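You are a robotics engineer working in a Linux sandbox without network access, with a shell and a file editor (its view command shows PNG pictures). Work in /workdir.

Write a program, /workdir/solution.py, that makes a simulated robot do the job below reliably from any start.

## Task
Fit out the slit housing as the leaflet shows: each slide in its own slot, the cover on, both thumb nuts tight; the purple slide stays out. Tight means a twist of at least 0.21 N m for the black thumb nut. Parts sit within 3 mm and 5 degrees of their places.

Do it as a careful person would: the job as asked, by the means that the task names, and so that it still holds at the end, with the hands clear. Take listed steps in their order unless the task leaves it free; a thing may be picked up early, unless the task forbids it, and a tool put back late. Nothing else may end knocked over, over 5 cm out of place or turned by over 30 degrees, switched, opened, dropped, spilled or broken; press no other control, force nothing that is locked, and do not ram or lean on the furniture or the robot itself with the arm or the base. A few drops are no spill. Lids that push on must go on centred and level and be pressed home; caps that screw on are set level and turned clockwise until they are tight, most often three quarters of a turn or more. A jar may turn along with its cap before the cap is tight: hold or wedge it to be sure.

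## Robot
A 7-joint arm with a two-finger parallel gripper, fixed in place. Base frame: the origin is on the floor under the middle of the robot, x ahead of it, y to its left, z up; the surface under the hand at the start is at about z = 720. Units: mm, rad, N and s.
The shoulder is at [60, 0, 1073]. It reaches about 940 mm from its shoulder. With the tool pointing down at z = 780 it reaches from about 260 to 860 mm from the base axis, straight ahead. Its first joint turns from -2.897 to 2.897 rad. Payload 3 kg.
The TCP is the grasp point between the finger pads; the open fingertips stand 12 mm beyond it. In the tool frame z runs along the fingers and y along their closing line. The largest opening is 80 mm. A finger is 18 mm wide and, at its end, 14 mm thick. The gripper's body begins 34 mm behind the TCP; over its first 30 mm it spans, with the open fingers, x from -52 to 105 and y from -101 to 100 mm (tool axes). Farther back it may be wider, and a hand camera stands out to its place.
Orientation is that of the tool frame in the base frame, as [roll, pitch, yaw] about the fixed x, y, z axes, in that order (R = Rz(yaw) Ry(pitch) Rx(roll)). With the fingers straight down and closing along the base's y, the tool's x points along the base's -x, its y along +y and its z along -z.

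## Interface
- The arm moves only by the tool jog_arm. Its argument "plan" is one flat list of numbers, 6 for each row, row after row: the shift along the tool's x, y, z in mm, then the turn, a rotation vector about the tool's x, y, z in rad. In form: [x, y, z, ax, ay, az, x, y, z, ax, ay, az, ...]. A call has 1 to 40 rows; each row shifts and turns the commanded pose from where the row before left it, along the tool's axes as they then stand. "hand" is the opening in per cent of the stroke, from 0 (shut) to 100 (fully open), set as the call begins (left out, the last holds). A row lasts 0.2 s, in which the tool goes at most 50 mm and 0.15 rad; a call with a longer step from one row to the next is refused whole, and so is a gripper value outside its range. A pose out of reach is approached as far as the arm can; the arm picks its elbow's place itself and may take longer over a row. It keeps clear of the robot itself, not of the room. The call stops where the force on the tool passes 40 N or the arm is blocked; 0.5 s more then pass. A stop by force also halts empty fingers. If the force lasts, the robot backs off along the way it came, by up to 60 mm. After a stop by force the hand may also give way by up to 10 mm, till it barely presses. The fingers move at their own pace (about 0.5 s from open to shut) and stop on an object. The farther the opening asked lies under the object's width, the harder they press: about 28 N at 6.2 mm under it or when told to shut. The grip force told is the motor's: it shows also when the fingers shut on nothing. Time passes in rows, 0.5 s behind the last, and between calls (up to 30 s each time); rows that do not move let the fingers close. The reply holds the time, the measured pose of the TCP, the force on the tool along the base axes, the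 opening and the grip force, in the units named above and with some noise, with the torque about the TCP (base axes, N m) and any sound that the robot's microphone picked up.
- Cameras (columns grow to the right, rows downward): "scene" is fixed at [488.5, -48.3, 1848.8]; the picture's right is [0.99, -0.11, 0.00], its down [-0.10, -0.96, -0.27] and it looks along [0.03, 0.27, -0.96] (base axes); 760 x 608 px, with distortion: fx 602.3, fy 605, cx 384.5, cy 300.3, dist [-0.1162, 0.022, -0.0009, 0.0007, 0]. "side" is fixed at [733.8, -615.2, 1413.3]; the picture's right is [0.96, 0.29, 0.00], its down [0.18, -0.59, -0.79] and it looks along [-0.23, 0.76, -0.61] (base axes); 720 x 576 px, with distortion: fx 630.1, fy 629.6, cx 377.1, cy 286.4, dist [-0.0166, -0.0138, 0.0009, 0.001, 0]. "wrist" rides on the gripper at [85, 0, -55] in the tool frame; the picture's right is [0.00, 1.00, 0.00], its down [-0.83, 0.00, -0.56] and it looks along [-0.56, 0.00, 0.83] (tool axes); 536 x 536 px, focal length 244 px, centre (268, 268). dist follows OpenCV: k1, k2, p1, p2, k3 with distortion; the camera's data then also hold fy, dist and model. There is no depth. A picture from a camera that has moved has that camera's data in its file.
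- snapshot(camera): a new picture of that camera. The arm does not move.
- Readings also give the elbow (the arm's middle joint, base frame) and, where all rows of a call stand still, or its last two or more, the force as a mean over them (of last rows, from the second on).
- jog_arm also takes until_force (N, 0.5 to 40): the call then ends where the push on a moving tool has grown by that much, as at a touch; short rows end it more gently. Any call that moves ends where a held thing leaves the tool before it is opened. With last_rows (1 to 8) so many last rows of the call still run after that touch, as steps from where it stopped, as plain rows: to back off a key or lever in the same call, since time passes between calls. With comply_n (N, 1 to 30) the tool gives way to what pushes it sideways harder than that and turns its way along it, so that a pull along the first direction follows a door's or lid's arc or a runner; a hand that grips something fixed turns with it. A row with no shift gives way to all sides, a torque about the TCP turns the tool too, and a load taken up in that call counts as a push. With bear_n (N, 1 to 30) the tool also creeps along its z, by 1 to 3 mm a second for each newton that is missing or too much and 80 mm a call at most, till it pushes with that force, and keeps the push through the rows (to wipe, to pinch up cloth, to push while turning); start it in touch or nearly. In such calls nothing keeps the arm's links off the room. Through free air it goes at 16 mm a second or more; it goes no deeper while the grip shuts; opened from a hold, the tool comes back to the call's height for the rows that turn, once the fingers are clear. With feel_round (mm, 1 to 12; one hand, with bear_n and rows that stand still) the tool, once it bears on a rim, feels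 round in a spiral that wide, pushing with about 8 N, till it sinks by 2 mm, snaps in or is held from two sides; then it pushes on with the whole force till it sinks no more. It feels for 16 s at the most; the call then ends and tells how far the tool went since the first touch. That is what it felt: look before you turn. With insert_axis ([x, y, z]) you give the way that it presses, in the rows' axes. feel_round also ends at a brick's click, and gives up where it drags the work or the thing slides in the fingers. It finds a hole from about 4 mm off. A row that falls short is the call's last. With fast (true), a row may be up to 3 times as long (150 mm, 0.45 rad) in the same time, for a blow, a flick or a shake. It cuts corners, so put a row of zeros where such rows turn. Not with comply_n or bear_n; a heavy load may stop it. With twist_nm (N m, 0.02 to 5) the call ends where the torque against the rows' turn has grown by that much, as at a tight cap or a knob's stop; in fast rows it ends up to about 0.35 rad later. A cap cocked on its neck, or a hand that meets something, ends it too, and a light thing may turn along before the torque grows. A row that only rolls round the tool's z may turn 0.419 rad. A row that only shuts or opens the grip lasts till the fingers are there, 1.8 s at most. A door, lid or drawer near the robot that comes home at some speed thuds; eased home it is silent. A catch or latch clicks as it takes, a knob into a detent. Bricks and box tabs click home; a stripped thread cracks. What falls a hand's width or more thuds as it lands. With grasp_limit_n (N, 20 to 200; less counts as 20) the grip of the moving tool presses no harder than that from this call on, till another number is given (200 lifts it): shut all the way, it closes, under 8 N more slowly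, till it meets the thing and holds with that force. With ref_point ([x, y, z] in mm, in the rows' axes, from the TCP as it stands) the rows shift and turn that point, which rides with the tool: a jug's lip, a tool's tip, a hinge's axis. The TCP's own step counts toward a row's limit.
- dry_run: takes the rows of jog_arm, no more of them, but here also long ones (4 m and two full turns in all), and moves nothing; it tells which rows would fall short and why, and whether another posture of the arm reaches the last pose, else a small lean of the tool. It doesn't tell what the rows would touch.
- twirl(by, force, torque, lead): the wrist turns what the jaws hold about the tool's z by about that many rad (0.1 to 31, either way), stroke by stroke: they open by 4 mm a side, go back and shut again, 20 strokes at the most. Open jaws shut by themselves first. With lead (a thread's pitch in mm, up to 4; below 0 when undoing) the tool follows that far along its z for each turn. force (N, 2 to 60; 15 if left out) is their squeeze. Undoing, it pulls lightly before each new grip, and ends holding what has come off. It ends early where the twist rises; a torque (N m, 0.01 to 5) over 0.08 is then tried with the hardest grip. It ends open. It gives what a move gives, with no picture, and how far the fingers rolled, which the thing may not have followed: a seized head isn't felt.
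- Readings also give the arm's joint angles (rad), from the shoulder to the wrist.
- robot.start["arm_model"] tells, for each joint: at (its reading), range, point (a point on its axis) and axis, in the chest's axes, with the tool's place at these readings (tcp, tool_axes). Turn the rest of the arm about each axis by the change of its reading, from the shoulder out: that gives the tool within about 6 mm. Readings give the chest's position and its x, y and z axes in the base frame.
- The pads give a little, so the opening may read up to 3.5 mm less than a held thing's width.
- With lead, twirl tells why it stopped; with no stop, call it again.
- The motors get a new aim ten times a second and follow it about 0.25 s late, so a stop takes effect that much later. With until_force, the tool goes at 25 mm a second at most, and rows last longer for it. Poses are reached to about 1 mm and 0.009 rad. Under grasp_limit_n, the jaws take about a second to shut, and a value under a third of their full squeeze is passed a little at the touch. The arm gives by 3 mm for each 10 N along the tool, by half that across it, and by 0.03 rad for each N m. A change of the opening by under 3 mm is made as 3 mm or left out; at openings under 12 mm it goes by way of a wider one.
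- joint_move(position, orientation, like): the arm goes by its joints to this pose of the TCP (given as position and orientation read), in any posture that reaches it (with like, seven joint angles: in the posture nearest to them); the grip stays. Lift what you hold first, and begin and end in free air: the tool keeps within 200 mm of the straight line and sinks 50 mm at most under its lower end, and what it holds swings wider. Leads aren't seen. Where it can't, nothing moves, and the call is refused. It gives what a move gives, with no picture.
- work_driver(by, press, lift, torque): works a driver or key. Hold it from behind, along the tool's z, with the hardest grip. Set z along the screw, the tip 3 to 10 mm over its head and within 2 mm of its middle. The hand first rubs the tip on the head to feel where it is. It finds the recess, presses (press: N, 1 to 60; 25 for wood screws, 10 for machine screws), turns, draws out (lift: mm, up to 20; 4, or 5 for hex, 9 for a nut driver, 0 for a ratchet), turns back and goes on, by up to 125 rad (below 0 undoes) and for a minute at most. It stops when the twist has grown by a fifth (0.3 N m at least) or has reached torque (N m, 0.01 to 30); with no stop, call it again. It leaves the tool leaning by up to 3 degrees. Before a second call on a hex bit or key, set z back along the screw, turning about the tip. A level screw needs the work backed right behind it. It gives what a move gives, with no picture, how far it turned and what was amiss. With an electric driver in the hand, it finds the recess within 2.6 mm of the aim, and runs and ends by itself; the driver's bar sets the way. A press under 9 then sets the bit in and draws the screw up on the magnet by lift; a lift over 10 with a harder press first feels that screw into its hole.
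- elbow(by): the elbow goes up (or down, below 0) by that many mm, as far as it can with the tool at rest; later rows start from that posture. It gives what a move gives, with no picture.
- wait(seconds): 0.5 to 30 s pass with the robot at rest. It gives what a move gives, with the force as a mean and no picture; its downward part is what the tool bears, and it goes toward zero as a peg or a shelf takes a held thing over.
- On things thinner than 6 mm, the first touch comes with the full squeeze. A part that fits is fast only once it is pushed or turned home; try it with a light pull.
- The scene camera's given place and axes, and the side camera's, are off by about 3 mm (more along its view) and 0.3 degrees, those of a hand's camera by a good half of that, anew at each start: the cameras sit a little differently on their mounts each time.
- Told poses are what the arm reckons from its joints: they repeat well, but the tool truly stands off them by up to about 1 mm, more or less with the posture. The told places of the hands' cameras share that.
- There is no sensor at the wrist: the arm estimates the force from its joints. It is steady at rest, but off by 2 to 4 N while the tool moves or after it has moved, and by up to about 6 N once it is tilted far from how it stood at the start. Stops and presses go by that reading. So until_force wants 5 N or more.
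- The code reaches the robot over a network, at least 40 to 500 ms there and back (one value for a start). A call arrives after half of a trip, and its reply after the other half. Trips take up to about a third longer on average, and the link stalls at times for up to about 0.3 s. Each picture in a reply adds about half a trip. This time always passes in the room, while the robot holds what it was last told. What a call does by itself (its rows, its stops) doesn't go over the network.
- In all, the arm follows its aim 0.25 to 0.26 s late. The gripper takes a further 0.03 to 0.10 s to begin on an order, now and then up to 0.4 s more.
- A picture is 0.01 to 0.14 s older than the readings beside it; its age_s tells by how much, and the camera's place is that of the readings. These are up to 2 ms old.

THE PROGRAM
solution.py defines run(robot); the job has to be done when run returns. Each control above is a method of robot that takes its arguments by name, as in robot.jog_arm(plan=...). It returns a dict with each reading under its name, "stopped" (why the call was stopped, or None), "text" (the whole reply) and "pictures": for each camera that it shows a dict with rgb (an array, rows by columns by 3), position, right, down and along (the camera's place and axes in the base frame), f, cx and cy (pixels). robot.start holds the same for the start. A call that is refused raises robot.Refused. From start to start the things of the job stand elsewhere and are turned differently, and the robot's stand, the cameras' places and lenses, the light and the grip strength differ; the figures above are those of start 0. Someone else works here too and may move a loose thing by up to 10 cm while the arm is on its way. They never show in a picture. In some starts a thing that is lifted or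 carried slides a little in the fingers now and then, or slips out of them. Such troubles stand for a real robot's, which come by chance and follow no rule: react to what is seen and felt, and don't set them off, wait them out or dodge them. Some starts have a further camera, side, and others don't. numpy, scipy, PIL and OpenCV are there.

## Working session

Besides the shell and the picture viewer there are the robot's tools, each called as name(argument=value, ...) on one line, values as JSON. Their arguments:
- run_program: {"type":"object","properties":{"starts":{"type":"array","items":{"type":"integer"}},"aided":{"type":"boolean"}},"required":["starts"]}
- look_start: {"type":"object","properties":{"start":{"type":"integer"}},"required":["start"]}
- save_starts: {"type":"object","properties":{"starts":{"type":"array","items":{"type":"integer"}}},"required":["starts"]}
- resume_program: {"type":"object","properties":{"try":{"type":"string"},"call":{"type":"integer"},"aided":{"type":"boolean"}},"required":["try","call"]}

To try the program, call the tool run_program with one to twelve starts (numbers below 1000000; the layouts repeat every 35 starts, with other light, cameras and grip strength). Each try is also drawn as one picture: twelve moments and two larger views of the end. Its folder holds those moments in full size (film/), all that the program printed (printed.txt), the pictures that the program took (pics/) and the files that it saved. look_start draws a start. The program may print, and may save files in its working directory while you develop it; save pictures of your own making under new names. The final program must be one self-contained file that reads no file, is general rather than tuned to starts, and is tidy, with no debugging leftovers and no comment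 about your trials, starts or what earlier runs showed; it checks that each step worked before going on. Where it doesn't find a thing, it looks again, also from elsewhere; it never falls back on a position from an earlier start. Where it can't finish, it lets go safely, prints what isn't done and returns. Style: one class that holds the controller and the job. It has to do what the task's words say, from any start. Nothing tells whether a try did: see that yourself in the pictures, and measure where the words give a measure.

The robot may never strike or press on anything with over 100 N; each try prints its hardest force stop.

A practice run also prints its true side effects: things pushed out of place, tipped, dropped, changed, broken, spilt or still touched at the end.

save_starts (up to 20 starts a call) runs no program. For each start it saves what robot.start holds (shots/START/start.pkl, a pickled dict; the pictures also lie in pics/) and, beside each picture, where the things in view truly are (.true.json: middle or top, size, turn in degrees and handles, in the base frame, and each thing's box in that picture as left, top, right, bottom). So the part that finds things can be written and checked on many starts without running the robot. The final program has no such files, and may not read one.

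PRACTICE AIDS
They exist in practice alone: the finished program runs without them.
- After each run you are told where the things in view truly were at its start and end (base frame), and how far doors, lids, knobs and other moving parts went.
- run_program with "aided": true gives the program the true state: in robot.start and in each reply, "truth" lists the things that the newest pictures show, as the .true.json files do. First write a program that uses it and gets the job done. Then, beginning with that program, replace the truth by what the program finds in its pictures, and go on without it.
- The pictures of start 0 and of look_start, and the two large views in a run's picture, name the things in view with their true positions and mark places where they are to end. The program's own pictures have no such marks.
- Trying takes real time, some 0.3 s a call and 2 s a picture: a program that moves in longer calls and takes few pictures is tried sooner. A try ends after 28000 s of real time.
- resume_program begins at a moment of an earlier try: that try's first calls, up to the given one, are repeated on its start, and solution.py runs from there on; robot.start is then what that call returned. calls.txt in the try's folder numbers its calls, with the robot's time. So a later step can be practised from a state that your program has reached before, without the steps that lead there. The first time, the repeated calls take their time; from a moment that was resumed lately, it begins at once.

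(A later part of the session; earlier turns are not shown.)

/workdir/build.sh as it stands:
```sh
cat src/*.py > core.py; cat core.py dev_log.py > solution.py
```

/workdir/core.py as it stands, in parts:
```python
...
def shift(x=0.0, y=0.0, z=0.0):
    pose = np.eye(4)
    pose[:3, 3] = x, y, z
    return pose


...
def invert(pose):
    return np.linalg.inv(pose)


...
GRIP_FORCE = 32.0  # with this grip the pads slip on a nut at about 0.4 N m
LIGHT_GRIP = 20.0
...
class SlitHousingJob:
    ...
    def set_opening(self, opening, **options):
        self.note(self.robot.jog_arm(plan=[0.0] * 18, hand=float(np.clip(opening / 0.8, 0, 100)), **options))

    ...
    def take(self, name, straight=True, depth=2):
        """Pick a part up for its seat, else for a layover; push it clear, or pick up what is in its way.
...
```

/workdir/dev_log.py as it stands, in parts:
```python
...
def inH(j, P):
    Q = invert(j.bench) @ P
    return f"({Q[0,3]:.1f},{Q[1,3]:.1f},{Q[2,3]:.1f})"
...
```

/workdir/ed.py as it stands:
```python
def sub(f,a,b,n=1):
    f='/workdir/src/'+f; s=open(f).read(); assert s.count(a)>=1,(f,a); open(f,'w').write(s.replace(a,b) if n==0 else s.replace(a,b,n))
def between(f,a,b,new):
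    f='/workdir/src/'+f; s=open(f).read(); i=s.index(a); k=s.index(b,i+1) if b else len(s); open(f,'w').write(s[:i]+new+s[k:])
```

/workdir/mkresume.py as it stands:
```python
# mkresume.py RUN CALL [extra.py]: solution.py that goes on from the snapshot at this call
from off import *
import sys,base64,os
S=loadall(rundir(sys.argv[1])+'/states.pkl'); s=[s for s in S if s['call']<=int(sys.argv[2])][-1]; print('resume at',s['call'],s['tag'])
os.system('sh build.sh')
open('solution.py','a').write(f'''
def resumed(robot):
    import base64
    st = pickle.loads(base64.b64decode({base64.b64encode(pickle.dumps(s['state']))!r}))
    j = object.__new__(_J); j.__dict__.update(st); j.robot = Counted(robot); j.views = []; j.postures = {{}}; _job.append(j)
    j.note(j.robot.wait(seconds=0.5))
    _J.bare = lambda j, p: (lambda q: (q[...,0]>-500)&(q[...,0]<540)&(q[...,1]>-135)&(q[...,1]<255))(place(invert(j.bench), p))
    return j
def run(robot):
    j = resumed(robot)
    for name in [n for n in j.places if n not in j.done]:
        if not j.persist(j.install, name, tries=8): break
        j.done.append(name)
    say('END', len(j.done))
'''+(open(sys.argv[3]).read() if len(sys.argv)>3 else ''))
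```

```bash
cd /workdir && sed -n 78,141p src/10_models.py; cat src/60_hand.py
```

```text
                        + [p for x in STUDS for p in hole_edges(x, 4.7, 3)], shift(0, 0, 3)),
        coloured=(0, 0, 3), rests=[np.eye(4)], spins=[0], entry=25, caught=13, fall=9, lean=50, nudges=AROUND, lane=0,
        handles=[(box(x - 9, x + 9, -27, 27, 0, 6), 1, abs(x) / 50) for x in (0, -30, 30, -60, 60)]
        + [(box(x - 9, x + 9, y - 8, y + 8, 0, 6), 2, 1.5 + abs(x) / 50) for x in (0, -45, 45) for y in (-19, 19)]),
    "rest": model(REST, [p for bar in REST for p in box_edges(bar, 6, lambda p, top=2 * bar[2, 3]: p[2] == top)]),
    "block": model([WOOD], box_edges(WOOD, 8, lambda p: p[2] == 32)
                   + [p for x in np.arange(-80, 81, 32) for p in opening_edges(x, 2.1, 20.65, 32, (1.25, 1.25), 8)]),
    "housing": model([BODY, box(-165, 165, -50, 50, 0, 6), box(-158, 158, -18, 18, 10, 46),
                      box(145, 172, -13, 13, 14, 42)]
                     + [box(x - 4, x + 4, -4, 4, TOP, STUD_TOP) for x in STUDS]
                     + [box(x - 5, x + 5, y - 5, y + 5, 6, 11) for x in (-155, 155) for y in (-40, 40)],
                     box_edges(BODY, 6, lambda p: p[2] == TOP)
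                     + [p for x in SLOTS for p in opening_edges(x, 2.1, 20.65, TOP, (1.25, 1.25), 8)]
                     + [p for x in POCKETS for p in opening_edges(x, 11.6, 20.65, TOP, (1.25, 1.25))]),
    "leaflet": model([box(-211, 211, -1, 301, -6, 1, BOARD), box(-211, 211, 0, 195, 0, 4),
                      box(-150, 150, 120, 195, 0, 200)],
                     [p for u0, v0, u1, v1 in PRINT
                      for p in edge(*place(BOARD, [(u0, v0, 0), (u1, v1, 0)]), BOARD[:3, 2], step=14)]),
    "bench": model([box(-800, 800, -200, 900, -60, 0)]),
    "unknown": model([box(-700, 700, -170, 900, -40, 80), box(-260, 290, 0, 320, -100, 0, shift(0, 45, -6) @ BOARD)]),
}

# Shares of red, green and blue, their tolerance, and the least and most brightness against the bench.
COLOURS = {
    "red": (0.62, 0.19, 0.19, 0.12, 0.45, 3), "green": (0.20, 0.50, 0.30, 0.10, 0.45, 3),
    "blue": (0.16, 0.27, 0.57, 0.12, 0.45, 3), "purple": (0.32, 0.23, 0.45, 0.08, 0.45, 3),
    "yellow": (0.49, 0.40, 0.11, 0.10, 1.15, 3), "white": (0.325, 0.33, 0.345, 0.05, 1.35, 3),
    "brass": (0.48, 0.38, 0.14, 0.12, 0.3, 3), "black": (0.32, 0.32, 0.36, 0.15, 0, 0.3),
}
SLIDES = ("red", "green", "blue", "yellow", "white")
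CASSETTES, NUTS = ("first cassette", "second cassette"), ("first nut", "second nut")
PARTS = {"red": ("slide", "red"), "green": ("slide", "green"), "blue": ("slide", "blue"), "purple": ("slide", "purple"),
         "first nut": ("nut", "black"), "second nut": ("nut", "black"), "yellow": ("slide", "yellow"),
         "first cassette": ("cassette", "brass"), "second cassette": ("cassette", "brass"), "white": ("slide", "white")}
BENCH_AREA = (-540, 570, -165, 290)  # in the housing's frame: x from, x to, y from, y to

# How far a fit may shift and turn a thing.
ON_TOP = (10, 10, 0.01, 1e-4, 1e-4, 0.2)
FREE = (8, 8, 8, 0.2, 0.2, 0.2)
AS_TAKEN = (0.45, 0.25, 0.45, 0.006, 0.004, 0.006)
ASKEW = (0.5, 0.5, 0.5, 0.02, 0.02, 0.02)
SLID = (1.5, 0.25, 1.5, 0.006, 0.004, 0.006)
SLIPPED = (0.8, 0.25, 0.8, 0.006, 0.05, 0.006)

# Searches for a part that has moved in the fingers: how far, in which steps, by how many degrees, and the fit's slack.
SLIPS = (3, 1, 0, SLID), (24, 2, 0, SLID), (2, 1, 60, SLIPPED), (24, 2, 48, SLIPPED)

SLANTS = [slant for slant in itertools.product(range(-36, 37, 12), range(-24, 25, 8)) if any(slant)]
CLUTTER = box(-900, 900, -900, 900, 0, 45)  # the hand stays over this on its ways, whatever is known to lie there
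LIFT = 72.0  # this far over a grip, the fingers are clear of all that stands on the bench
CARRY = 90.0  # a part comes to the housing with its foot at this height
SAG = 12.0  # room under a held part, in case it slides in the fingers
GRIP_FORCE = 32.0  # with this grip the pads slip on a nut at about 0.4 N m
LIGHT_GRIP = 20.0
NUT_GRIP, NUT_OPENING = shift(0, 0, 25) @ DOWN, 42.0  # the tool over a nut's seat, to turn it
TWIST = 0.27  # asked of a nut, which is tight from 0.21 N m on
STROKE = 1.1  # of the wrist on a tight nut
PITCH = 1.25  # of the studs' thread

# The camera's places for a survey, looking straight down: x, y, height and half turns, in the housing's frame.
SURVEY = [(-390, 120, 270, 0), (-330, -20, 290, 0), (-190, 30, 300, 0), (-50, 10, 290, 0), (100, 10, 290, 0),
          (330, 10, 300, 1), (190, 10, 300, 1), (50, 10, 290, 1), (-100, 10, 290, 1)]
SECOND_SURVEY = [(-230, -70, 260, 1), (-400, 10, 260, 1), (-450, 170, 260, 0), (-340, 190, 280, 0), (-260, 70, 280, 0),
                 (-110, -60, 250, 0), (20, 40, 280, 0), (150, -60, 250, 0), (290, -50, 260, 1), (410, 70, 260, 1)]

    # ------------------------------------------------------------ taking and leaving parts

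    def confirm(self, name):
        """Look at a part from over its grip; tells how far it lies from where it was thought to."""
        thing, view = self.things[name], self.snap()
        part, centre = MODELS[thing.kind], shift(*self.middle(name))
        round_part = part.outline and abs(thing.pose[2, 2]) > 0.9
        yaws = [0] if round_part else steps(3, 0.5) * DEG if name == "cover" else steps(12, 3) * DEG
        poses = centre @ spread(steps(10, 2), steps(10, 2), yaws=yaws) @ invert(centre) @ thing.pose
        pose, score = self.fit(thing.kind, thing.pose, [view], ON_TOP, [name])
        other, better = self.hunt(thing.kind, poses, [view], ON_TOP, [name])
        if better > score + 0.08:
            pose, score = other, better
        if score < (0.3 if thing.seen_close and self.colour_share(name, pose, [view]) > 0.15 else 0.5):
            thing.sure = False
            raise RuntimeError(f"the {name} is not where it was")
        if round_part:
            pose[:3, :3] = thing.pose[:3, :3]
        before, thing.pose = thing.pose, pose
        return farthest_move(part.shape, before, pose)

    def reach_down(self, name, grip):
        """Bring the fingers down to a part; gives their planned pose, or None if the part lies too differently."""
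        self.failed_grips.append(grip.at @ grip.tool)
        above = raised(grip.at @ grip.tool, LIFT)
        opening = grip.opening or 70 * (self.gaps([above], self.fingers(70))[0] > 5)  # shut fingers would hide the part
        if self.width > opening + 3:
            self.set_opening(opening)
        self.travel(above, grip.joints)
        if abs(self.width - opening) > 1:
            self.set_opening(opening)
        thing = self.things[name]
        on_part = invert(thing.pose) @ grip.at @ grip.tool
        if self.confirm(name) > 3:
            self.failed_grips.pop()
            return None
        tool = thing.pose @ on_part
        thing.sure = False
        if opening != grip.opening:
            self.set_opening(grip.opening)
        self.line(raised(tool, LIFT))
        if not self.trim(raised(tool, 12)) or self.feel(raised(self.aim, -12), 1.5) > 3:
            raise RuntimeError(f"the hand met something on its way down to the {name}")
        if self.reply["stopped"]:
            self.line(raised(self.aim, 1.2))
        return tool

    def shove(self, name, push):
        """Push a part along the bench with the shut fingers."""
        if self.reach_down(name, push) is not None:
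            left = self.feel(shift(*push.length * push.way) @ self.aim, 5.0, 9.0)
            self.feel(shift(*-5 * push.way) @ self.aim, 5.0, 9.0)
            self.things[name].pose = shift(*(push.length - left - 6) * push.way) @ self.things[name].pose
            self.rise()

    def pick(self, name, grip):
        """Take a part and lift it; False if the grip must be planned anew."""
        thing, tool = self.things[name], self.reach_down(name, grip)
        if tool is None:
            return False
        off = invert(self.pose) @ tool
        self.set_opening(0, grasp_limit_n=GRIP_FORCE)
        if not -3.5 < self.width - 2 * grip.half[1] < 2.5 + 20 * grip.slant:
            self.set_opening(grip.opening)
            raise RuntimeError(f"the fingers missed the {name}")
        self.held, self.release, self.pinch, self.slant = name, grip.opening, grip.pinch, grip.slant
        self.held_width = min(self.width, 2 * grip.half[1])
        self.in_hand = self.as_taken = shift(off[0, 3], 0, off[2, 3]) @ turn(rotvec(off)[1] * Y) @ invert(grip.tool)
        self.lift()
        view = self.snap()
        if grip.slant:  # the jaws may have squared the part up, or not
            guesses = [blend(self.as_taken, invert(grip.at @ grip.tool) @ grip.lying, share) for share in (0, 0.5, 1)]
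            fits = [self.fit(thing.kind, view.tool @ guess, [view], ASKEW, reaches=(6, 4, 3, 2, 2))
                    for guess in guesses]
            self.as_taken = invert(view.tool) @ max(fits, key=lambda fit: fit[1])[0]
        self.check_grip(view)
        self.failed_grips.pop()
        return True

    def lift(self):
        """Lift the part that was just gripped; where it meets something, bring it back and leave it."""
        way = [self.aim]
        for pose in self.way_up():
            if self.feel(pose, 5.0, 15.0) > 6:
                for back in reversed(way):
                    self.feel(back, 3.0)
                raise RuntimeError(f"the {self.put_down()} does not come free")
            way.append(pose)

    def check_grip(self, view):
        """Measure how the held part lies in the fingers: nearly as it was taken, unless it has plainly slipped."""
        kind, pads, taken = self.things[self.held].kind, view.tool @ shift(*self.pinch), view.tool @ self.as_taken
        options = {"frame": pads, "doubt": 30}

        def in_sight(pose):
            return len(self.seen_edges(view, kind, pose, self.obstacles(["bench"])))

        def share(fit):
            return self.fit(kind, fit[0], [view], AS_TAKEN, reaches=(1.5,), frame=pads, doubt=0)[1]

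        def merit(fit):
            slip = invert(pads) @ fit[0] @ invert(taken) @ pads
            return fit[1] - 0.006 * norm(slip[:3, 3]) - (0.7 if end_on(self.as_taken) else 0.1) * norm(rotvec(slip))

        if in_sight(taken) < 12:
            return
        best = self.fit(kind, taken, [view], AS_TAKEN, reaches=(3, 2, 2, 1.5), **options)
        if share(best) < 0.6:
            fits = [self.fit(kind, taken, [view], slack, **options) for slack in (SLID, SLIPPED)]
            for reach, step, swing, slack in SLIPS:
                slips = np.array([shift(x, 0, z) for x in steps(reach, step) for z in steps(reach, step)])[:, None]
                slips = (slips @ np.array([turn(angle * DEG * Y) for angle in steps(swing, 3)])).reshape(-1, 4, 4)
                fits.append(self.hunt(kind, pads @ slips @ invert(pads) @ taken, [view], slack, **options))
            other = max(fits, key=merit)
            if merit(other) > max(0.2, best[1] + 0.04) and share(other) > share(best) + 0.13:
                best, self.as_taken = other, invert(view.tool) @ other[0]
        self.in_hand = invert(view.tool) @ best[0]

    def lay_down(self, targets=None):
        """Leave the held part on a free place, at one of the targets if they still will do."""
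        name = self.held

        def can_reach(poses):
            found = self.best_placing(name, self.in_hand, self.release, poses, False, poses is targets)
            return found, found.cost if found else np.inf

        planned = (targets and can_reach(targets)[0]) or (self.layover(name, can_reach) or [None])[0]
        placing = planned or self.any_place()
        self.travel(raised(placing.target @ invert(self.in_hand), LIFT), placing.joints)
        self.check_grip(self.snap())
        self.feel(raised(self.aim, 10 - LIFT), 5.0)
        if not self.reply["stopped"]:
            self.feel(raised(self.aim, -12 if planned else -8), 1.0, 6.0)
        thing = self.things[self.put_down()]
        if planned and np.less(apart(thing.pose, placing.target), (6, 0.25)).all():
            thing.pose, thing.sure = placing.target, True
        self.rise()

    def any_place(self):
        """A way to bring the held part down to the bench as it hangs; a slide is canted, so that it falls flat."""
        solids = self.fingers(self.release) + self.load() + HAND
        cant = turn(13 * DEG * np.cross(self.pose[:3, 1], Z) * (self.things[self.held].kind == "slide"))
        for spot, yaw in itertools.product(self.free_spots(self.held), (0, 45, -45, 90, -90, 135, -135, 180)):
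            tool = flat(*spot, yaw * DEG) @ cant @ shift(*-self.pose[:3, 3]) @ self.pose
            tool = raised(tool, spot[2] + 1 - place(tool, corners(solids))[:, 2].min())
            if self.gaps([raised(tool, height) for height in (0, 25, 50, LIFT)], solids, ["bench"]).min() > 5:
                joints = self.posture([raised(tool, LIFT), tool], ["bench"])[0]
                if joints is not None:
                    return SimpleNamespace(target=tool @ self.in_hand, joints=joints)
        raise RuntimeError(f"there is no free place for the {self.held}")

    # ------------------------------------------------------------ fitting parts

    def housing_error(self, views):
        """The shift by which the housing stands off its known pose, as the arm reckons in this posture."""
        known = self.things["housing"].pose
        views = [altered(view, hand=np.concatenate([view.hand, carry(view.tool, self.load())])) for view in views]
        pose, score = self.fit("housing", known, views, (1, 1, 0.7, 1e-4, 1e-4, 0.003), ["housing"], (3, 2, 2, 1.5))
        return pose @ invert(known) if score > 0.25 and apart(pose, known)[0] < 3.5 else np.eye(4)

    def insert(self, name, placing):
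        """Lower the held part into its seat until it is caught there; where it meets a rim, try beside that place."""
        part, target = MODELS[self.things[name].kind], placing.target
        above = raised(target @ invert(self.in_hand), self.bench[2, 3] + CARRY - target[2, 3])
        self.travel(above, self.solve(above, [placing.joints], 14, 0.1)[0][0])
        view = self.snap()
        error = np.eye(4) if name == "cover" else self.housing_error([view])  # the cover hides the housing
        nudges, tried = list(part.nudges), self.in_hand
        for _ in part.nudges:
            self.check_grip(view)
            if apart(tried, self.in_hand)[0] > 1.5:
                nudges, tried = list(part.nudges), self.in_hand
            placing = self.placing(name, self.in_hand, self.release, target, True, lenient=True)
            if placing is None:
                raise RuntimeError(f"the {name} has shifted too far in the fingers")
            tool = error @ target @ invert(self.in_hand)
            across, along = nudges.pop(0)
            tool = shift(*across * np.cross(tool[:3, 1], Z) + along * tool[:3, 1]) @ tool
            over = max(part.entry + 6, (self.pose - tool)[2, 3])
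            if apart(self.aim, raised(tool, over))[0] > 1:
                self.feel(raised(tool, over), 8.0, 12.0)
            self.trim(raised(tool, part.entry + 4))
            if name in NUTS:  # the thread takes a nut with a jerk, which a firm grip would pass on to the arm
                self.set_opening(0, grasp_limit_n=LIGHT_GRIP)
            for force in (6.0, 8.0):  # a part that only rubs in the mouth of its slot is pushed on
                self.feel(raised(self.aim, (placing.height or -1.5) - (self.pose - tool)[2, 3]), 1.2, force)
                if name not in SLIDES + CASSETTES or not part.caught < (self.pose - tool)[2, 3] < part.entry - 1.2:
                    break
            if (name not in NUTS or self.sinks()) and self.caught(name, error @ target):
                self.check_grip(self.snap())
                if self.caught(name, error @ target):
                    return
            if self.feel(raised(self.aim, part.entry + 12 - (self.pose - tool)[2, 3]), 5.0, 18.0) > 8:
                return  # it sticks in its seat
            self.aim, view = self.pose, self.snap()
        self.rise()
        self.lay_down()
        self.things[name].sure = False
        raise RuntimeError(f"the {name} does not go in")

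    def sinks(self):
        """Feel round with the held nut on the stud's end; tells whether it sank onto the stud."""
        down = [float(v) for v in -self.pose[2, :3]]
        self.note(self.robot.jog_arm(plan=[0.0] * 12, bear_n=8, feel_round=4, insert_axis=down))
        return "sank" in (self.reply["stopped"] or "")

    def caught(self, name, target):
        """Whether the held part is far enough into its seat to be let go."""
        part, pose = MODELS[self.things[name].kind], invert(target) @ self.pose @ self.in_hand
        feet = place(pose, [(x, 0, 0) for x in (STUDS if name == "cover" else [0])])
        return feet[:, 2].max() < part.caught and norm(pose[:2, 3]) < 9 and pose[2, 2] > np.cos(14 * DEG)

    def tighten(self, name, height):
        """Run a nut down the stud on which it sits at this height; tells whether it came tight."""
        seats = self.seats(name)
        placing = self.best_placing(name, invert(NUT_GRIP), NUT_OPENING, seats, True, lenient=True)
        if placing is None:
            raise RuntimeError(f"there is no room to turn the {name}")
        self.set_opening(NUT_OPENING, grasp_limit_n=GRIP_FORCE)
        self.travel(raised(placing.target @ NUT_GRIP, LIFT), placing.joints)
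        centre = (self.housing_error([self.snap()]) @ seats[0] @ NUT_GRIP)[:3, 3]
        left, signs = 2 * np.pi * (height + 1) / PITCH, 0
        for _ in range(9):
            self.round_nut(centre)
            self.note(self.robot.twirl(by=float(np.clip(left, 4, 31)), force=15, torque=TWIST, lead=PITCH))
            self.aim = self.pose
            rolled, twisted = self.reply["fingers rolled"], "twist" in (self.reply["stopped"] or "")
            left -= rolled
            if twisted or left < 1:  # the twist reads roughly, so one sign of a tight nut is not enough
                signs += self.resists(centre) + (twisted and rolled < 0.3) + int(left < -4)
            if signs >= 2:
                break
        for _ in range(2):  # the last strokes go on until the pads slip over the knurl
            self.round_nut(centre)
            self.set_opening(0)
            self.line(self.aim @ turn(STROKE * Z), 6.0)
        self.set_opening(NUT_OPENING)
        self.rise()
        return signs >= 2

    def round_nut(self, centre):
        """Set the open fingers upright round a nut, with room in the wrist to turn it."""
        if self.width < NUT_OPENING - 5:
            self.set_opening(NUT_OPENING)
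        back = max(0, self.joints[6] + STROKE + 0.3 - self.high[6])
        if not self.trim(flat(*centre, yaw_of(self.pose) + np.pi + back) @ DOWN, 4.0):
            raise RuntimeError("the fingers met something beside the nut")

    def resists(self, centre):
        """Whether the nut stops a slow turn by its twist."""
        self.round_nut(centre)
        self.line(self.aim @ turn(0.1 * Z), 2.0)
        self.set_opening(0)
        return self.width > 20 and bool(self.line(self.aim @ turn(0.6 * Z), 1.5, twist_nm=TWIST))

    def height_over_seat(self, name, views):
        """How far over its seat a part stands, or None if it does not stand straight in it."""
        kind, seat = self.things[name].kind, self.housing_error(views) @ self.seats(name)[0]
        slack, frame = (0.5, 0.5, 5, 1e-3, 0.03, 1e-3), seat @ shift(0, 0, 34)
        tilts = {"cover": steps(9, 1.5), "nut": [0]}.get(kind, steps(24, 3))
        poses = np.array([frame @ turn(tilt * DEG * Y) @ shift(0, 0, height - 34)
                          for height in range(0, 35, 2) for tilt in tilts])
        pose, score = self.fit(kind, seat, views, slack, [name], frame=frame)
        other, better = self.hunt(kind, poses, views, slack, [name], 6, frame=frame)
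        if better > score + 0.08:
            pose, score = other, better
        off_colour = kind == "slide" and self.colour_share(name, pose, views) < 0.3
        if score < (0.4 if kind in ("cover", "nut") else 0.45 + 0.1 * off_colour) or pose[2, 2] < np.cos(7 * DEG):
            return None
        self.things[name].pose = pose
        return place(invert(seat) @ pose, [(x, 0, 0) for x in (STUDS if name == "cover" else [0])])[:, 2].max()

    def press(self, name):
        """Push a part that has stuck in its seat home with the shut fingers."""
        self.set_opening(0)
        pose = self.things[name].pose
        tops = [(x, 0, 6) for x in (-108, 108)] if name == "cover" else [(0, 0, LENGTH)]
        for top in sorted(place(pose, tops), key=lambda point: -point[2]):
            tool = flat(*top + TIP * Z, yaw_of(self.bench) + np.pi / 2) @ DOWN
            self.travel(raised(tool, 30))
            self.feel(raised(tool, -30), 1.5, 18.0)
            self.feel(raised(tool, 30), 6.0, 18.0)

    def sits(self, name):
        """Check that a part is home; press it there if it has stuck, or tighten it if it is a nut."""
        kind = self.things[name].kind
        x, span = place(invert(self.bench), self.seats(name)[0][:3, 3])[0], 75 if name == "cover" else 35
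        fast = kind != "nut"
        for tries_left in (3, 2, 1, 0):
            views = self.look_from([(x + side, -115, 200, 0.5) for side in (-span, span)], 0)
            self.follow(views)
            height = self.height_over_seat(name, views)
            if height is not None and height < 2.2 and fast:
                self.put(name, kind, self.seats(name)[0])
                return True
            if height is None or not tries_left:
                break
            if kind == "nut":
                fast = self.tighten(name, height)
            else:
                self.press(name)
        self.things[name].sure = False
        return False
```

```bash
cd /workdir && cat src/70_job.py src/50_look.py; cat s.py
```

```text
    # ------------------------------------------------------------ the job

    def take(self, name, straight=True, depth=2):
        """Pick a part up for its seat, else for a layover; push it clear, or pick up what is in its way.

        Gives the layover's poses, if one is planned.
        """
        for _ in range(5):
            self.seek(name)
            pose, targets = self.things[name].pose, None
            grips = self.grips(name, pose)
            best, cost = self.plan(name, grips, enough=2)
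            if cost > 3 and name != "cover" or best is None:
                slanted, price = self.plan(name, self.grips(name, pose, SLANTS), most=cost - 0.5)
                if slanted:
                    best, grips, cost = slanted, [slanted], price + 2 * slanted.slant
                if cost > 3 and (push := self.push_for(name, cost)):
                    self.shove(name, push)
                    continue
            if best is None:
                return self.take(self.blocker(name, depth), False, depth - 1)
            grip = self.plan(name, grips, self.seats(name))[0] if straight and not best.slant else None
            if grip is None:
                grip, targets = (self.layover(name, lambda poses: self.plan(name, grips, poses, False, enough=2))
                                 or (best, None))
            if self.pick(name, grip):
                return targets
        self.things[name].sure = False
        raise RuntimeError(f"the pictures do not agree on where the {name} is")

    def blocker(self, name, depth):
        """A loose part that has to go before this one can be taken."""
        near = sorted((other for other in self.places if other in self.things and other not in (name, *self.done)),
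                      key=lambda other: norm(self.middle(other) - self.middle(name)))[:3]
        for group in [[other] for other in near] + [near] if depth else []:
            if self.plan(name, self.grips(name, self.things[name].pose), leave_out=group, enough=1)[0]:
                return group[0]
        self.things[name].sure = False
        raise RuntimeError(f"there is no room to take the {name}")

    def shut_in(self):
        """The parts that can be taken now, but no longer once those before them are in the housing."""
        def free(name):
            return self.plan(name, self.grips(name, self.things[name].pose), enough=1)[0] is not None

        poses = {name: self.things[name].pose for name in self.places if name in self.things}
        later = []
        for name in poses:
            later += [] if free(name) else [name]
            self.things[name].pose = self.seats(name)[0]
        for name, pose in poses.items():
            self.things[name].pose = pose
        return [name for name in later if free(name)]

    def set_aside(self, name):
        targets = None if self.held else self.take(name, False)
        moved = self.held
        self.lay_down(targets)
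        return moved == name

    def at_seat(self, name, margin):
        """Whether a part was last known to be in its seat or just over it."""
        if name not in self.things:
            return False
        off = place(invert(self.seats(name)[0]), self.middle(name)) - MODELS[self.things[name].kind].coloured
        return norm(off[:2]) < margin and -margin < off[2] < 5 * margin

    def install(self, name):
        """Bring a part a step nearer to its seat; True once it is home."""
        targets = None
        if not self.held:
            if not self.known(name) and self.at_seat(name, 25) and self.sits(name):  # it may have fallen home
                return True
            self.seek(name)
            if self.at_seat(name, 5) and self.sits(name):
                return True
            targets = self.take(name)
        ready = self.held == name and not self.slant
        placing = ready and self.best_placing(name, self.in_hand, self.release, self.seats(name), True, lenient=True)
        if not placing:
            self.lay_down(targets)
            return False
        self.insert(name, placing)
        self.put_down()
        self.rise()
        return self.sits(name)

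    def persist(self, step, *arguments, tries=16):
        """Repeat a step through its setbacks until it tells that it is done."""
        while tries > 0:
            tries -= 1
            try:
                if self.things:
                    self.rise()
                if step(*arguments):
                    return True
            except Exception as setback:  # whatever went wrong, the hand must not be left in the work
                print(f"Setback: {setback}.")
                self.aim = self.pose
                tries -= 3 * isinstance(setback, LookupError)  # a search of the whole bench counts for more
        return False

    def prepare(self):
        self.survey()
        self.read_leaflet()
        for twins in (CASSETTES, NUTS):  # each goes to the end that is nearer to it
            if all(name in self.things for name in twins):
                order = sorted(twins, key=lambda name: self.middle(name) @ self.things["housing"].pose[:3, 0])
                self.things.update(dict(zip(twins, [self.things[name] for name in order])))
        return True

    def make_room(self):
        for name in self.shut_in():
            self.persist(self.set_aside, name, tries=3)
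        return True

    def withdraw(self):
        """Leave what is held, and take the hand away from the work."""
        if self.held:
            self.lay_down()
        return bool(self.look_from([(0, -120, 330, 0.5)], 0))

    def work(self):
        if not self.persist(self.prepare, tries=3):
            print("Nothing is done: the bench could not be made out.")
            return
        self.persist(self.make_room, tries=1)
        for name in self.places:
            if self.persist(self.install, name):
                self.done.append(name)
            elif name not in NUTS:  # the later steps rest on this one
                break
        self.persist(self.withdraw, tries=3)
        left = [name for name in self.places if name not in self.done]
        print("Not done: " + ", ".join(left) + "." if left else "The slit housing is fitted out.")


def run(robot):
    SlitHousingJob(robot).work()

    # ------------------------------------------------------------ looking round

    def look_from(self, stations, tilt=CAMERA_TILT):
        """Pictures from these places of the camera over the bench, or from as near to them as the arm gets."""
        views = []
        for x, y, height, half_turns in stations:
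            pose = self.bench @ flat(x, y, height, half_turns * np.pi) @ turn(tilt * Y) @ DOWN @ shift(*-CAMERA)
            inward = (self.pivots[0] - pose[:3, 3]) * (1, 1, 0)
            for back in range(0, 250, 35):
                goal = shift(*back * inward / norm(inward)) @ pose
                if self.gaps([goal], HAND + self.fingers(80))[0] < 12:
                    continue
                joints = self.posture([goal])[0]
                if joints is not None and self.route(goal, joints):
                    self.travel(goal, joints)
                    if self.width < 75:
                        self.set_opening(80)
                    views.append(self.snap())
                    break
        return views

    def sight_housing(self):
        """Tell from the scene camera roughly where the housing is; the arm is swung aside if it hides it."""
        for swing in (0, 0.6, -1.2):
            if swing:
                self.hop(raised(turn(swing * Z) @ self.pose, 40), self.joints + swing * np.eye(7)[0])
            picture = self.robot.snapshot(camera="scene")["pictures"]["scene"]
            pose, score = self.spot_housing(self.view_of(picture, False))
            if score > 0.45:
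                return pose
        raise RuntimeError("the housing was not found")

    def survey(self):
        """Find the housing and the things round it."""
        self.things, self.bench, self.views = {}, None, []
        self.bench = self.sight_housing()
        for stations in (SURVEY, SECOND_SURVEY):
            self.things = {}
            self.put("unknown", "unknown", self.bench)
            self.views += self.look_from(stations)
            pose, score = self.find_housing(self.views)
            if score < 0.3:
                continue
            self.bench = pose
            self.put("bench", "bench", pose)
            self.put("housing", "housing", pose @ turn(np.pi * Z * (self.tube_end(self.views) > 0)))
            (leaflet, printed), (block, wooden) = self.find_leaflet(self.views), self.find_level("block", 0, self.views)
            if min(printed, wooden) > 0.22:
                break
        else:
            raise RuntimeError("the housing, its leaflet and the slide block were not all found")
        self.put("leaflet", "leaflet", leaflet)
        self.put("block", "block", block)
        del self.things["unknown"]
        for view in self.views:
            self.balance(view)
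        self.update(self.views)
        if not all(self.known(name) for name in ("cover", *PARTS)):
            self.views += self.look_from(SECOND_SURVEY)
            self.update(self.views)

    def tube_end(self, views):
        """Whether the brass tube is at the housing's -x or +x end."""
        def brass(side):
            points = place(self.bench, [(side * x, y, 44) for x in (149, 152, 155) for y in (-6, 0, 6)])
            near = self.showing(views, points[4] + 8 * Z, ["housing"])
            return sum(likeness(self.sample(view.rgb, self.project(view, points)), "brass").sum() for view in near)
        return max((-1, 1), key=brass)

    def read_leaflet(self):
        """Take the parts' places from the leaflet's picture from above, and their order from its steps."""
        for x, y, z in ((120, -117, 135), (140, -135, 150), (100, -150, 175)):
            self.travel(self.things["leaflet"].pose @ flat(x, y, z, np.pi / 2) @ turn(-0.2 * Y) @ DOWN)
            order = self.printed_order(self.snap())
            if order:
                break
        else:
            raise RuntimeError("the leaflet could not be read")
        groups = (CASSETTES, POCKETS, 16), (order, SLOTS, 16), (["cover"], [0], TOP), (NUTS, STUDS, TOP + 6)
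        self.places = {name: (x, 0, height) for names, xs, height in groups for name, x in zip(names, xs)}

    def printed_order(self, view):
        """The slides' colours from the tube's end on, as printed between the two nuts; None if they are not plain."""
        board = self.fit("leaflet", self.things["leaflet"].pose, [view], ON_TOP, ["leaflet"])[0] @ BOARD

        def ink(spots, radius):
            dots = spots[..., None, :] + radius * np.array([0 * X, *ring(8)])
            return self.sample(view.image, self.project(view, place(board, dots))).mean(-2)

        window = spread(steps(6, 0.5), steps(6, 0.5))[:, :3, 3]
        left, right = [spots[ink(spots, 3.5).sum(1).argmin()]
                       for spots in (PLAN_VIEW + window + x * X for x in (-52, 52))]
        middle, scale = (left + right) / 2, (right - left) / (STUDS[1] - STUDS[0])
        grey = ink(middle + np.outer((-102, 102), scale), 2).mean(0)
        ends = ink(middle + np.outer((-152, 152), scale), 1) / grey
        tabs = ink(middle + np.outer(SLOTS, scale), 1) / grey
        shares = tabs / tabs.sum(1, keepdims=True)
        order = [min(SLIDES, key=lambda name: norm(share - COLOURS[name][:3])) for share in shares]
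        warmth = ends[:, 0] - ends[:, 2]
        if set(order) != set(SLIDES) or np.ptp(warmth) < 0.12:
            return None
        return order if warmth[0] > warmth[1] else order[::-1]

    def find_cover(self, views):
        """The cover lies on its rest, unless it was moved or dropped."""
        def merit(fit):
            return fit[1] * self.possible("cover", fit[0][None])[0]

        fits = []
        for foot in (REST_TOP, 0, 30, TOP, STUD_TOP):
            fits.append(self.find_level("cover", foot, views))
            if merit(fits[-1]) > 0.5:
                break
        tilted = [self.find_tilted("cover", pose, views) for pose, _ in fits]
        best = max(fits + [(pose, score - 0.1) for pose, score in tilted], key=merit)
        return best[0], merit(best) * (merit(best) > 0.42)

    def middle(self, name):
        thing = self.things[name]
        return place(thing.pose, MODELS[thing.kind].coloured)

    def still_there(self, name, views):
        """Whether the views, so far as they show its place, agree with a part's known pose."""
        thing = self.things[name]
        near = self.showing(views, self.middle(name) + 4 * Z, [name], 5)
        if len(near) < 2:
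            return True
        pose, score = self.fit(thing.kind, thing.pose, near, ON_TOP, [name])
        return score > 0.4 and apart(pose, thing.pose)[0] < 3 and self.colour_share(name, pose, near) > 0.3

    def follow(self, views):
        """Keep track of the things that only stand on the bench, and so may have been nudged or moved."""
        for name in [name for name in ("leaflet", "block", "rest") if name in self.things]:
            thing = self.things[name]
            near = [view for view in views
                    if len(self.seen_edges(view, name, thing.pose, self.obstacles([name]))) > 35][:4]
            if len(near) > 1 and (score := self.fit(name, thing.pose, near, AS_TAKEN, [name])[1]) < 0.45:
                moves = np.concatenate([spread(steps(24, 3), steps(45, 2.5), yaws=steps(18, 1.2) * DEG),
                                        spread(steps(102, 3), steps(100, 2.5), yaws=steps(2.4, 1.2) * DEG)])
                pose, better = self.hunt(name, thing.pose @ moves, near, ON_TOP, [name])
                if better > max(0.4, score + 0.1):
                    thing.pose = pose

    def update(self, views, area=BENCH_AREA):
        """Check the loose parts against new views, and find those that are not where they were."""
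        self.follow(views)
        loose = [name for name in ("cover", *PARTS) if name not in self.done]
        for name in loose:
            if name in self.things and not (self.things[name].sure and self.still_there(name, views)):
                self.last_seen[name] = self.middle(name)
                del self.things[name]
        for name in [name for name in loose if name not in self.things]:
            pose, score = self.find_cover(views) if name == "cover" else self.find_part(name, views, area)
            if score > (0.48 if name in NUTS else 0.33):
                self.put(name, PARTS[name][0] if name in PARTS else name, pose)
                self.things[name].seen_close = area != BENCH_AREA
                self.things[name].sure = score > 0.46 or area != BENCH_AREA
                if name == "cover" and "rest" not in self.things and abs(pose[2, 3] - self.bench[2, 3] - REST_TOP) < 2:
                    self.put("rest", "rest", raised(pose, -REST_TOP))

    def known(self, name):
        return name in self.things and self.things[name].sure

    def look_round(self, spot):
        """Look at a place from three sides, and bring the parts there up to date."""
        x, y, _ = place(invert(self.bench), spot)
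        views = self.look_from([(x + 45, y, 235, 1), (x, y - 70, 235, 0.5), (x - 45, y, 235, 0)])
        self.update(views, (x - 140, x + 140, y - 140, y + 140))

    def seek(self, name):
        """Make sure of where a part is: look where it was last (but not each third time), then over the whole bench."""
        if self.known(name):
            return
        views = []
        self.searches[name] += 1
        for stations in ((), SURVEY, SECOND_SURVEY)[self.searches[name] % 3 == 0:]:
            if stations:
                views += self.look_from(stations)
                self.update(views)
            if name in self.things and not self.known(name):
                self.look_round(self.middle(name))
            elif not stations and name not in self.things and name in self.last_seen:
                self.look_round(self.last_seen[name])
            if self.known(name):
                return
        raise LookupError(f"the {name} was not found")
# compact summary of runs
import sys,glob,re
for a in sys.argv[1:]:
  for d in sorted(glob.glob(f'runs/{a}*'),key=lambda d:(d[:8],int(d.split('start')[1]))):
    L=open(d+'/dev.txt').read().split('\n'); o=[]; tries=0; seen=False
    for l in L:
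        m=re.match(r'\[(\d+)\]\s+(.*)',l)
        if not m:
            if 'Error' in l: o.append(l)
            continue
        c,t=m.groups(); w=t.split()
        if w[0]=='order': seen=True
        if w[0]=='leaflet' and abs(float(w[2].split(',')[1])-97)>4: o.append('leaflet'+w[2]+w[3])
        if w[0]=='find' and (float(w[2])<.46): o.append(f'find:{w[1]}={w[2]}@{c}')
        if w[0]=='PICK': o.append(f'{w[1]}:{w[3]}'+('' if w[5]=='lean0' else 'L'+w[5][4:])+('' if w[-1]=='slant0' or 'slant' not in t else 'S'+w[-1][5:]))
        if w[0]=='INSERT': tries=0; o.append('>'+('' if w[2]=='lean0' else 'e' if w[3] in('cam+0.8','cam+0.7') else 'f'))
        if w[0]=='caught' and w[1]=='False': o.append('x')
        if w[0]=='SITS' and not (w[1][1:]=='nut' and w[3]!='None' and 5.5<float(w[3])<8.5) and (w[3]=='None' or abs(float(w[3]))>1.3 or float(w[2][-4:])<.55): o.append(f'SITS{w[2]},{w[3]}@{c}')
        if w[0]=='sinks' and w[1]=='False': o.append('nosink')
        if w[0]=='laid': o.append('v' if 'True' in t else 'v?')
        if w[0] in('SETBACK','SHOVED','BLOCKER','PRESSED','REFUSED','SOUND'): o.append(f'[{c} {t.replace("SETBACK ","").replace("the ","")[:48]}]')
        if w[0]=='shut' and w[2]!='[]': o.append(t)
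        if w[0]=='layover' and int(w[-1][:-1])>20: o.append('slow'+w[-1])
        if w[0]=='twirl': o.append('t%.0f'%float(w[2])+('' if w[6]=='None' else 's' if 'rose' in t else '['+' '.join(w[6:12])+']'))
        if w[0]=='resists': o.append('R' if w[1]=='True' else 'r')
        if w[0]=='tight' and w[1]=='False': o.append('LOOSE')
        if w[0]=='END': o.append(t)
    t=' '.join(o).replace(' >','>').replace(' x','x').replace(' v','v').replace(' slipped out of fingers',' SLIP').replace("SOUND ['heard: ",'').replace("']",''); print(d[5:],t if len(t)<900 else t[:800]+' ... '+t[-60:])
```

```bash
cd /workdir && cat > /tmp/x.py <<'EOF'
def run(robot):
    j = resumed(robot); j.aim = j.pose
    note = _J.note
    def logged(j, r):
        try: note(j, r)
        finally:
            t = robot.snapshot(camera='scene')['truth']
            print(inspect.stack()[2].function, inH(j, j.pose), j.width, r['ft_force'], [(x['name'][:4], inH(j, shift(*x['centre']))) for x in t if x['name'] == 'leaflet' or 'green' in x['name']], file=_f, flush=True)
    _J.note = logged
    j.take('green')
EOF
export OMP_NUM_THREADS=1 OPENBLAS_NUM_THREADS=1; python3 mkresume.py 057_start69 179 /tmp/x.py
```

```text
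resume at 179 confirm/reach_down/pick/pick/take
```

resume_program(try="057_start69", call=179, aided=true)

```text
start 69: the program crashed; ended at 363 s after 26 calls; force stops 0; side effects: none; picture: runs/063_start69/film.png
truly, at the start (base frame, mm): yellow attenuator slide middle [376.0, 563.0, 725.0], turned -28.0 degrees; green nickel filter slide middle [425.0, 415.0, 739.0], turned 105.0 degrees; red divergence slit slide middle [397.0, 221.0, 725.0], turned -153.0 degrees; blue beam mask slide middle [321.0, 309.0, 725.0], turned -164.0 degrees; white scatter slit slide middle [506.0, 174.0, 727.0], turned 45.0 degrees; brass foil cassette middle [444.0, 483.0, 749.0], turned -12.0 degrees; brass foil cassette middle [346.0, 726.0, 749.0], turned 90.0 degrees; slotted cover middle [794.0, 78.0, 737.0], turned 46.0 degrees; black thumb nut middle [836.0, -59.0, 733.0], turned -138.0 degrees; black thumb nut middle [904.0, 28.0, 733.0], turned -68.0 degrees; leaflet middle [661.0, 332.0, 853.0], turned -42.0 degrees; cover rest middle [794.0, 78.0, 727.0], turned -44.0 degrees
truly, at the end (base frame, mm): yellow attenuator slide middle [479.0, 292.0, 766.0], turned 135.0 degrees; green nickel filter slide middle [435.0, 416.0, 728.0], turned 79.0 degrees; red divergence slit slide middle [397.0, 221.0, 725.0], turned -153.0 degrees; blue beam mask slide middle [321.0, 309.0, 725.0], turned -164.0 degrees; white scatter slit slide middle [506.0, 174.0, 727.0], turned 45.0 degrees; brass foil cassette middle [570.0, 201.0, 766.0], turned 135.0 degrees; brass foil cassette middle [455.0, 315.0, 766.0], turned 135.0 degrees; slotted cover middle [801.0, 73.0, 737.0], turned 43.0 degrees; black thumb nut middle [836.0, -59.0, 733.0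], turned -138.0 degrees; black thumb nut middle [904.0, 28.0, 733.0], turned -68.0 degrees; slide block middle [297.0, 474.0, 736.0], turned -45.0 degrees; purple pinhole slide middle [286.0, 485.0, 759.0], turned -45.0 degrees; leaflet middle [691.0, 314.0, 853.0], turned -41.0 degrees
Traceback (most recent call last):
  File "solution.py", line 2070, in run
    j.take('green')
    ~~~~~~^^^^^^^^^
  File "solution.py", line 1831, in take
    if self.pick(name, grip):
       ~~~~~~~~~^^^^^^^^^^^^
  File "solution.py", line 2027, in pick
    say('PICK', short(n), inH(j, T), f'w{2*g.half[1]:.0f} o{g.opening:.0f} lean{lean_of(T)/DEG:.0f} cost{g.cost:.1f}', f'slant{g.slant/DEG:.0f}'); return _pick(j, n, g)
                                                                                                                                                          ~~~~~^^^^^^^^^
  File "solution.py", line 1566, in pick
    raise RuntimeError(f"the fingers missed the {name}")
RuntimeError: the fingers missed the green
```

```bash
cd /workdir && cat runs/063_start69/dev.txt; ls runs/063_start69/pics runs/063_start69/film
```

```text
[1]  layover gree None 0s
[1] PICK gree (-186.6,30.3,27.4) w12 o40 lean25 cost3.5 slant44
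travel (-188.2,29.9,98.0) 39.7 [-2.9, -1.0, -0.1] [('gree', '(-173.4,49.2,18.3)'), ('leaf', '(52.1,157.4,132.3)')]
travel (-187.8,29.6,98.4) 39.7 [-2.6, -1.0, -1.5] [('gree', '(-173.4,49.2,18.3)'), ('leaf', '(52.1,157.4,132.3)')]
travel (-187.7,30.4,99.2) 39.7 [-2.9, -1.2, -1.0] [('gree', '(-173.4,49.2,18.3)'), ('leaf', '(52.1,157.4,132.3)')]
travel (-187.2,30.3,99.1) 39.7 [-2.4, -1.5, -0.6] [('gree', '(-173.4,49.2,18.3)'), ('leaf', '(52.1,157.4,132.3)')]
travel (-186.3,29.7,99.0) 39.7 [-1.9, -0.7, -1.2] [('gree', '(-173.4,49.2,18.3)'), ('leaf', '(52.1,157.4,132.3)')]
travel (-187.0,30.1,99.8) 39.7 [-2.6, -1.1, -1.2] [('gree', '(-173.4,49.2,18.3)'), ('leaf', '(52.1,157.4,132.3)')]
[8]  confirm gree 0.64/0.64 moved 1.0 [-1. -0. -0.]
reach_down (-187.2,29.6,99.8) 39.7 [-2.2, -1.2, -1.4] [('gree', '(-173.4,49.2,18.3)'), ('leaf', '(52.1,157.4,132.3)')]
feel (-187.4,29.7,39.4) 39.7 [-2.4, -0.5, -1.2] [('gree', '(-173.4,49.2,18.3)'), ('leaf', '(52.1,157.4,132.3)')]
feel (-187.4,29.6,39.5) 39.7 [-2.5, -0.4, -1.5] [('gree', '(-173.4,49.2,18.3)'), ('leaf', '(52.1,157.4,132.3)')]
feel (-187.3,29.0,27.1) 39.7 [-3.0, -0.8, -0.1] [('gree', '(-173.4,49.2,18.3)'), ('leaf', '(52.1,157.4,132.3)')]
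pick (-187.3,29.3,27.1) 0.0 [-2.8, -0.8, -1.7] [('gree', '(-167.1,57.0,7.3)'), ('leaf', '(86.1,165.9,132.3)')]
pick (-187.2,29.2,27.0) 40.0 [-2.9, -0.7, -1.5] [('gree', '(-167.1,57.0,7.3)'), ('leaf', '(86.1,165.9,132.3)')]
runs/063_start69/film:
00_312s.png
01_345s.png
02_346s.png
03_348s.png
04_349s.png
05_351s.png
06_354s.png
07_357s.png
08_358s.png
09_360s.png
10_363s.png
11_363s.png

runs/063_start69/pics:
209_wrist.json
209_wrist.png
213_scene.json
213_scene.png
215_scene.json
215_scene.png
217_scene.json
217_scene.png
219_scene.json
219_scene.png
221_scene.json
221_scene.png
223_scene.json
223_scene.png
224_wrist.json
224_wrist.png
226_scene.json
226_scene.png
228_scene.json
228_scene.png
230_scene.json
230_scene.png
232_scene.json
232_scene.png
234_scene.json
234_scene.png
236_scene.json
236_scene.png
```

```bash
cd /workdir && python3 -c "
import cv2,numpy as np
a=cv2.imread('runs/063_start69/pics/224_wrist.png'); a=cv2.resize(a,None,fx=1.5,fy=1.5)
b=cv2.imread('runs/063_start69/film/09_360s.png'); c=cv2.imread('runs/063_start69/film/11_363s.png'); print(a.shape,b.shape)
b=cv2.resize(b,(b.shape[1]*804//b.shape[0],804))
cv2.imwrite('v/a.png',np.hstack([a,b]))"
```

```text
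(804, 804, 3) (400, 640, 3)
```

View /workdir/v/a.png

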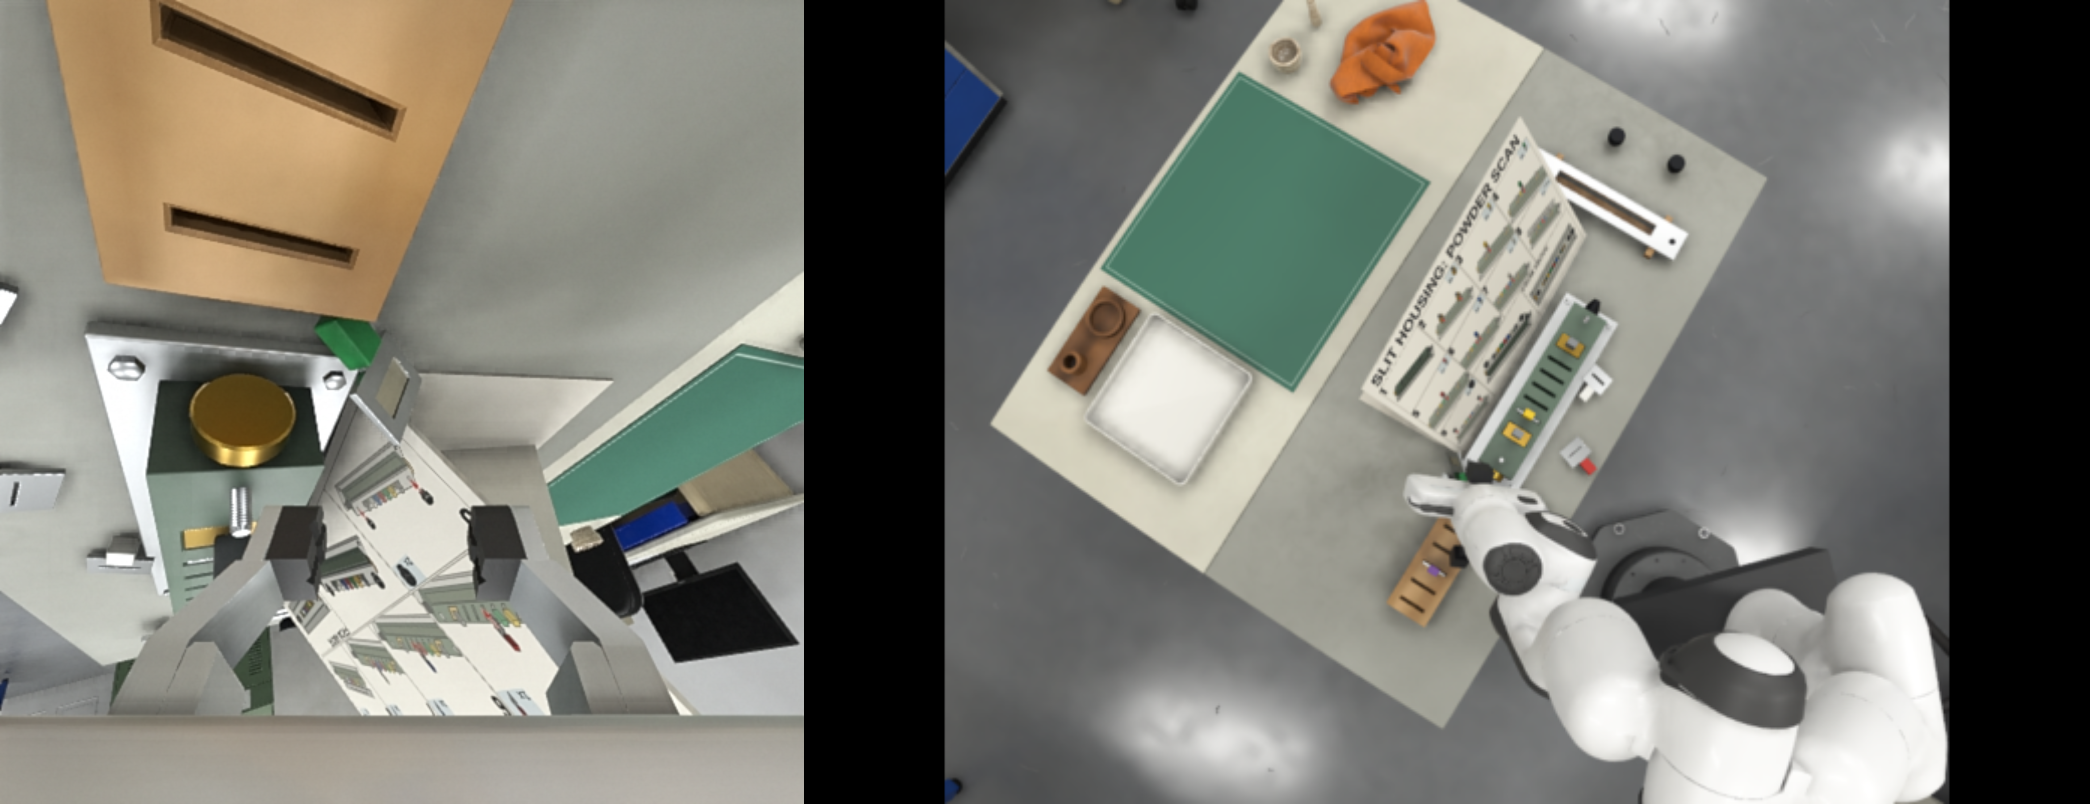

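```bash
cd /workdir && cat > e.py <<'EOF'
from ed import *
sub('src/60_hand.py','''        off = invert(self.pose) @ tool
        self.set_opening(0, grasp_limit_n=GRIP_FORCE)
''','''        off = invert(self.pose) @ tool
        if grip.slant:  # jaws that shut in one go could shoot it out against its neighbours
            for opening in np.arange(grip.opening - 3.2, max(12, 2 * grip.half[1] - 1), -3.2):
                self.set_opening(opening, grasp_limit_n=LIGHT_GRIP)
        self.set_opening(0, grasp_limit_n=GRIP_FORCE)
''')
EOF
python3 e.py; export OMP_NUM_THREADS=1 OPENBLAS_NUM_THREADS=1; python3 mkresume.py 057_start69 179 /tmp/x.py
```

```text
resume at 179 confirm/reach_down/pick/pick/takeTraceback (most recent call last):
  File "/workdir/e.py", line 2, in <module>
    sub('src/60_hand.py','''        off = invert(self.pose) @ tool
    ~~~^^^^^^^^^^^^^^^^^^^^^^^^^^^^^^^^^^^^^^^^^^^^^^^^^^^^^^^^^^^
            self.set_opening(0, grasp_limit_n=GRIP_FORCE)
            ^^^^^^^^^^^^^^^^^^^^^^^^^^^^^^^^^^^^^^^^^^^^^
    ...<4 lines>...
            self.set_opening(0, grasp_limit_n=GRIP_FORCE)
            ^^^^^^^^^^^^^^^^^^^^^^^^^^^^^^^^^^^^^^^^^^^^^
    ''')
    ^^^^
  File "/workdir/ed.py", line 2, in sub
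    f='/workdir/src/'+f; s=open(f).read(); assert s.count(a)>=1,(f,a); open(f,'w').write(s.replace(a,b) if n==0 else s.replace(a,b,n))
                           ~~~~^^^
FileNotFoundError: [Errno 2] No such file or directory: '/workdir/src/src/60_hand.py'
```

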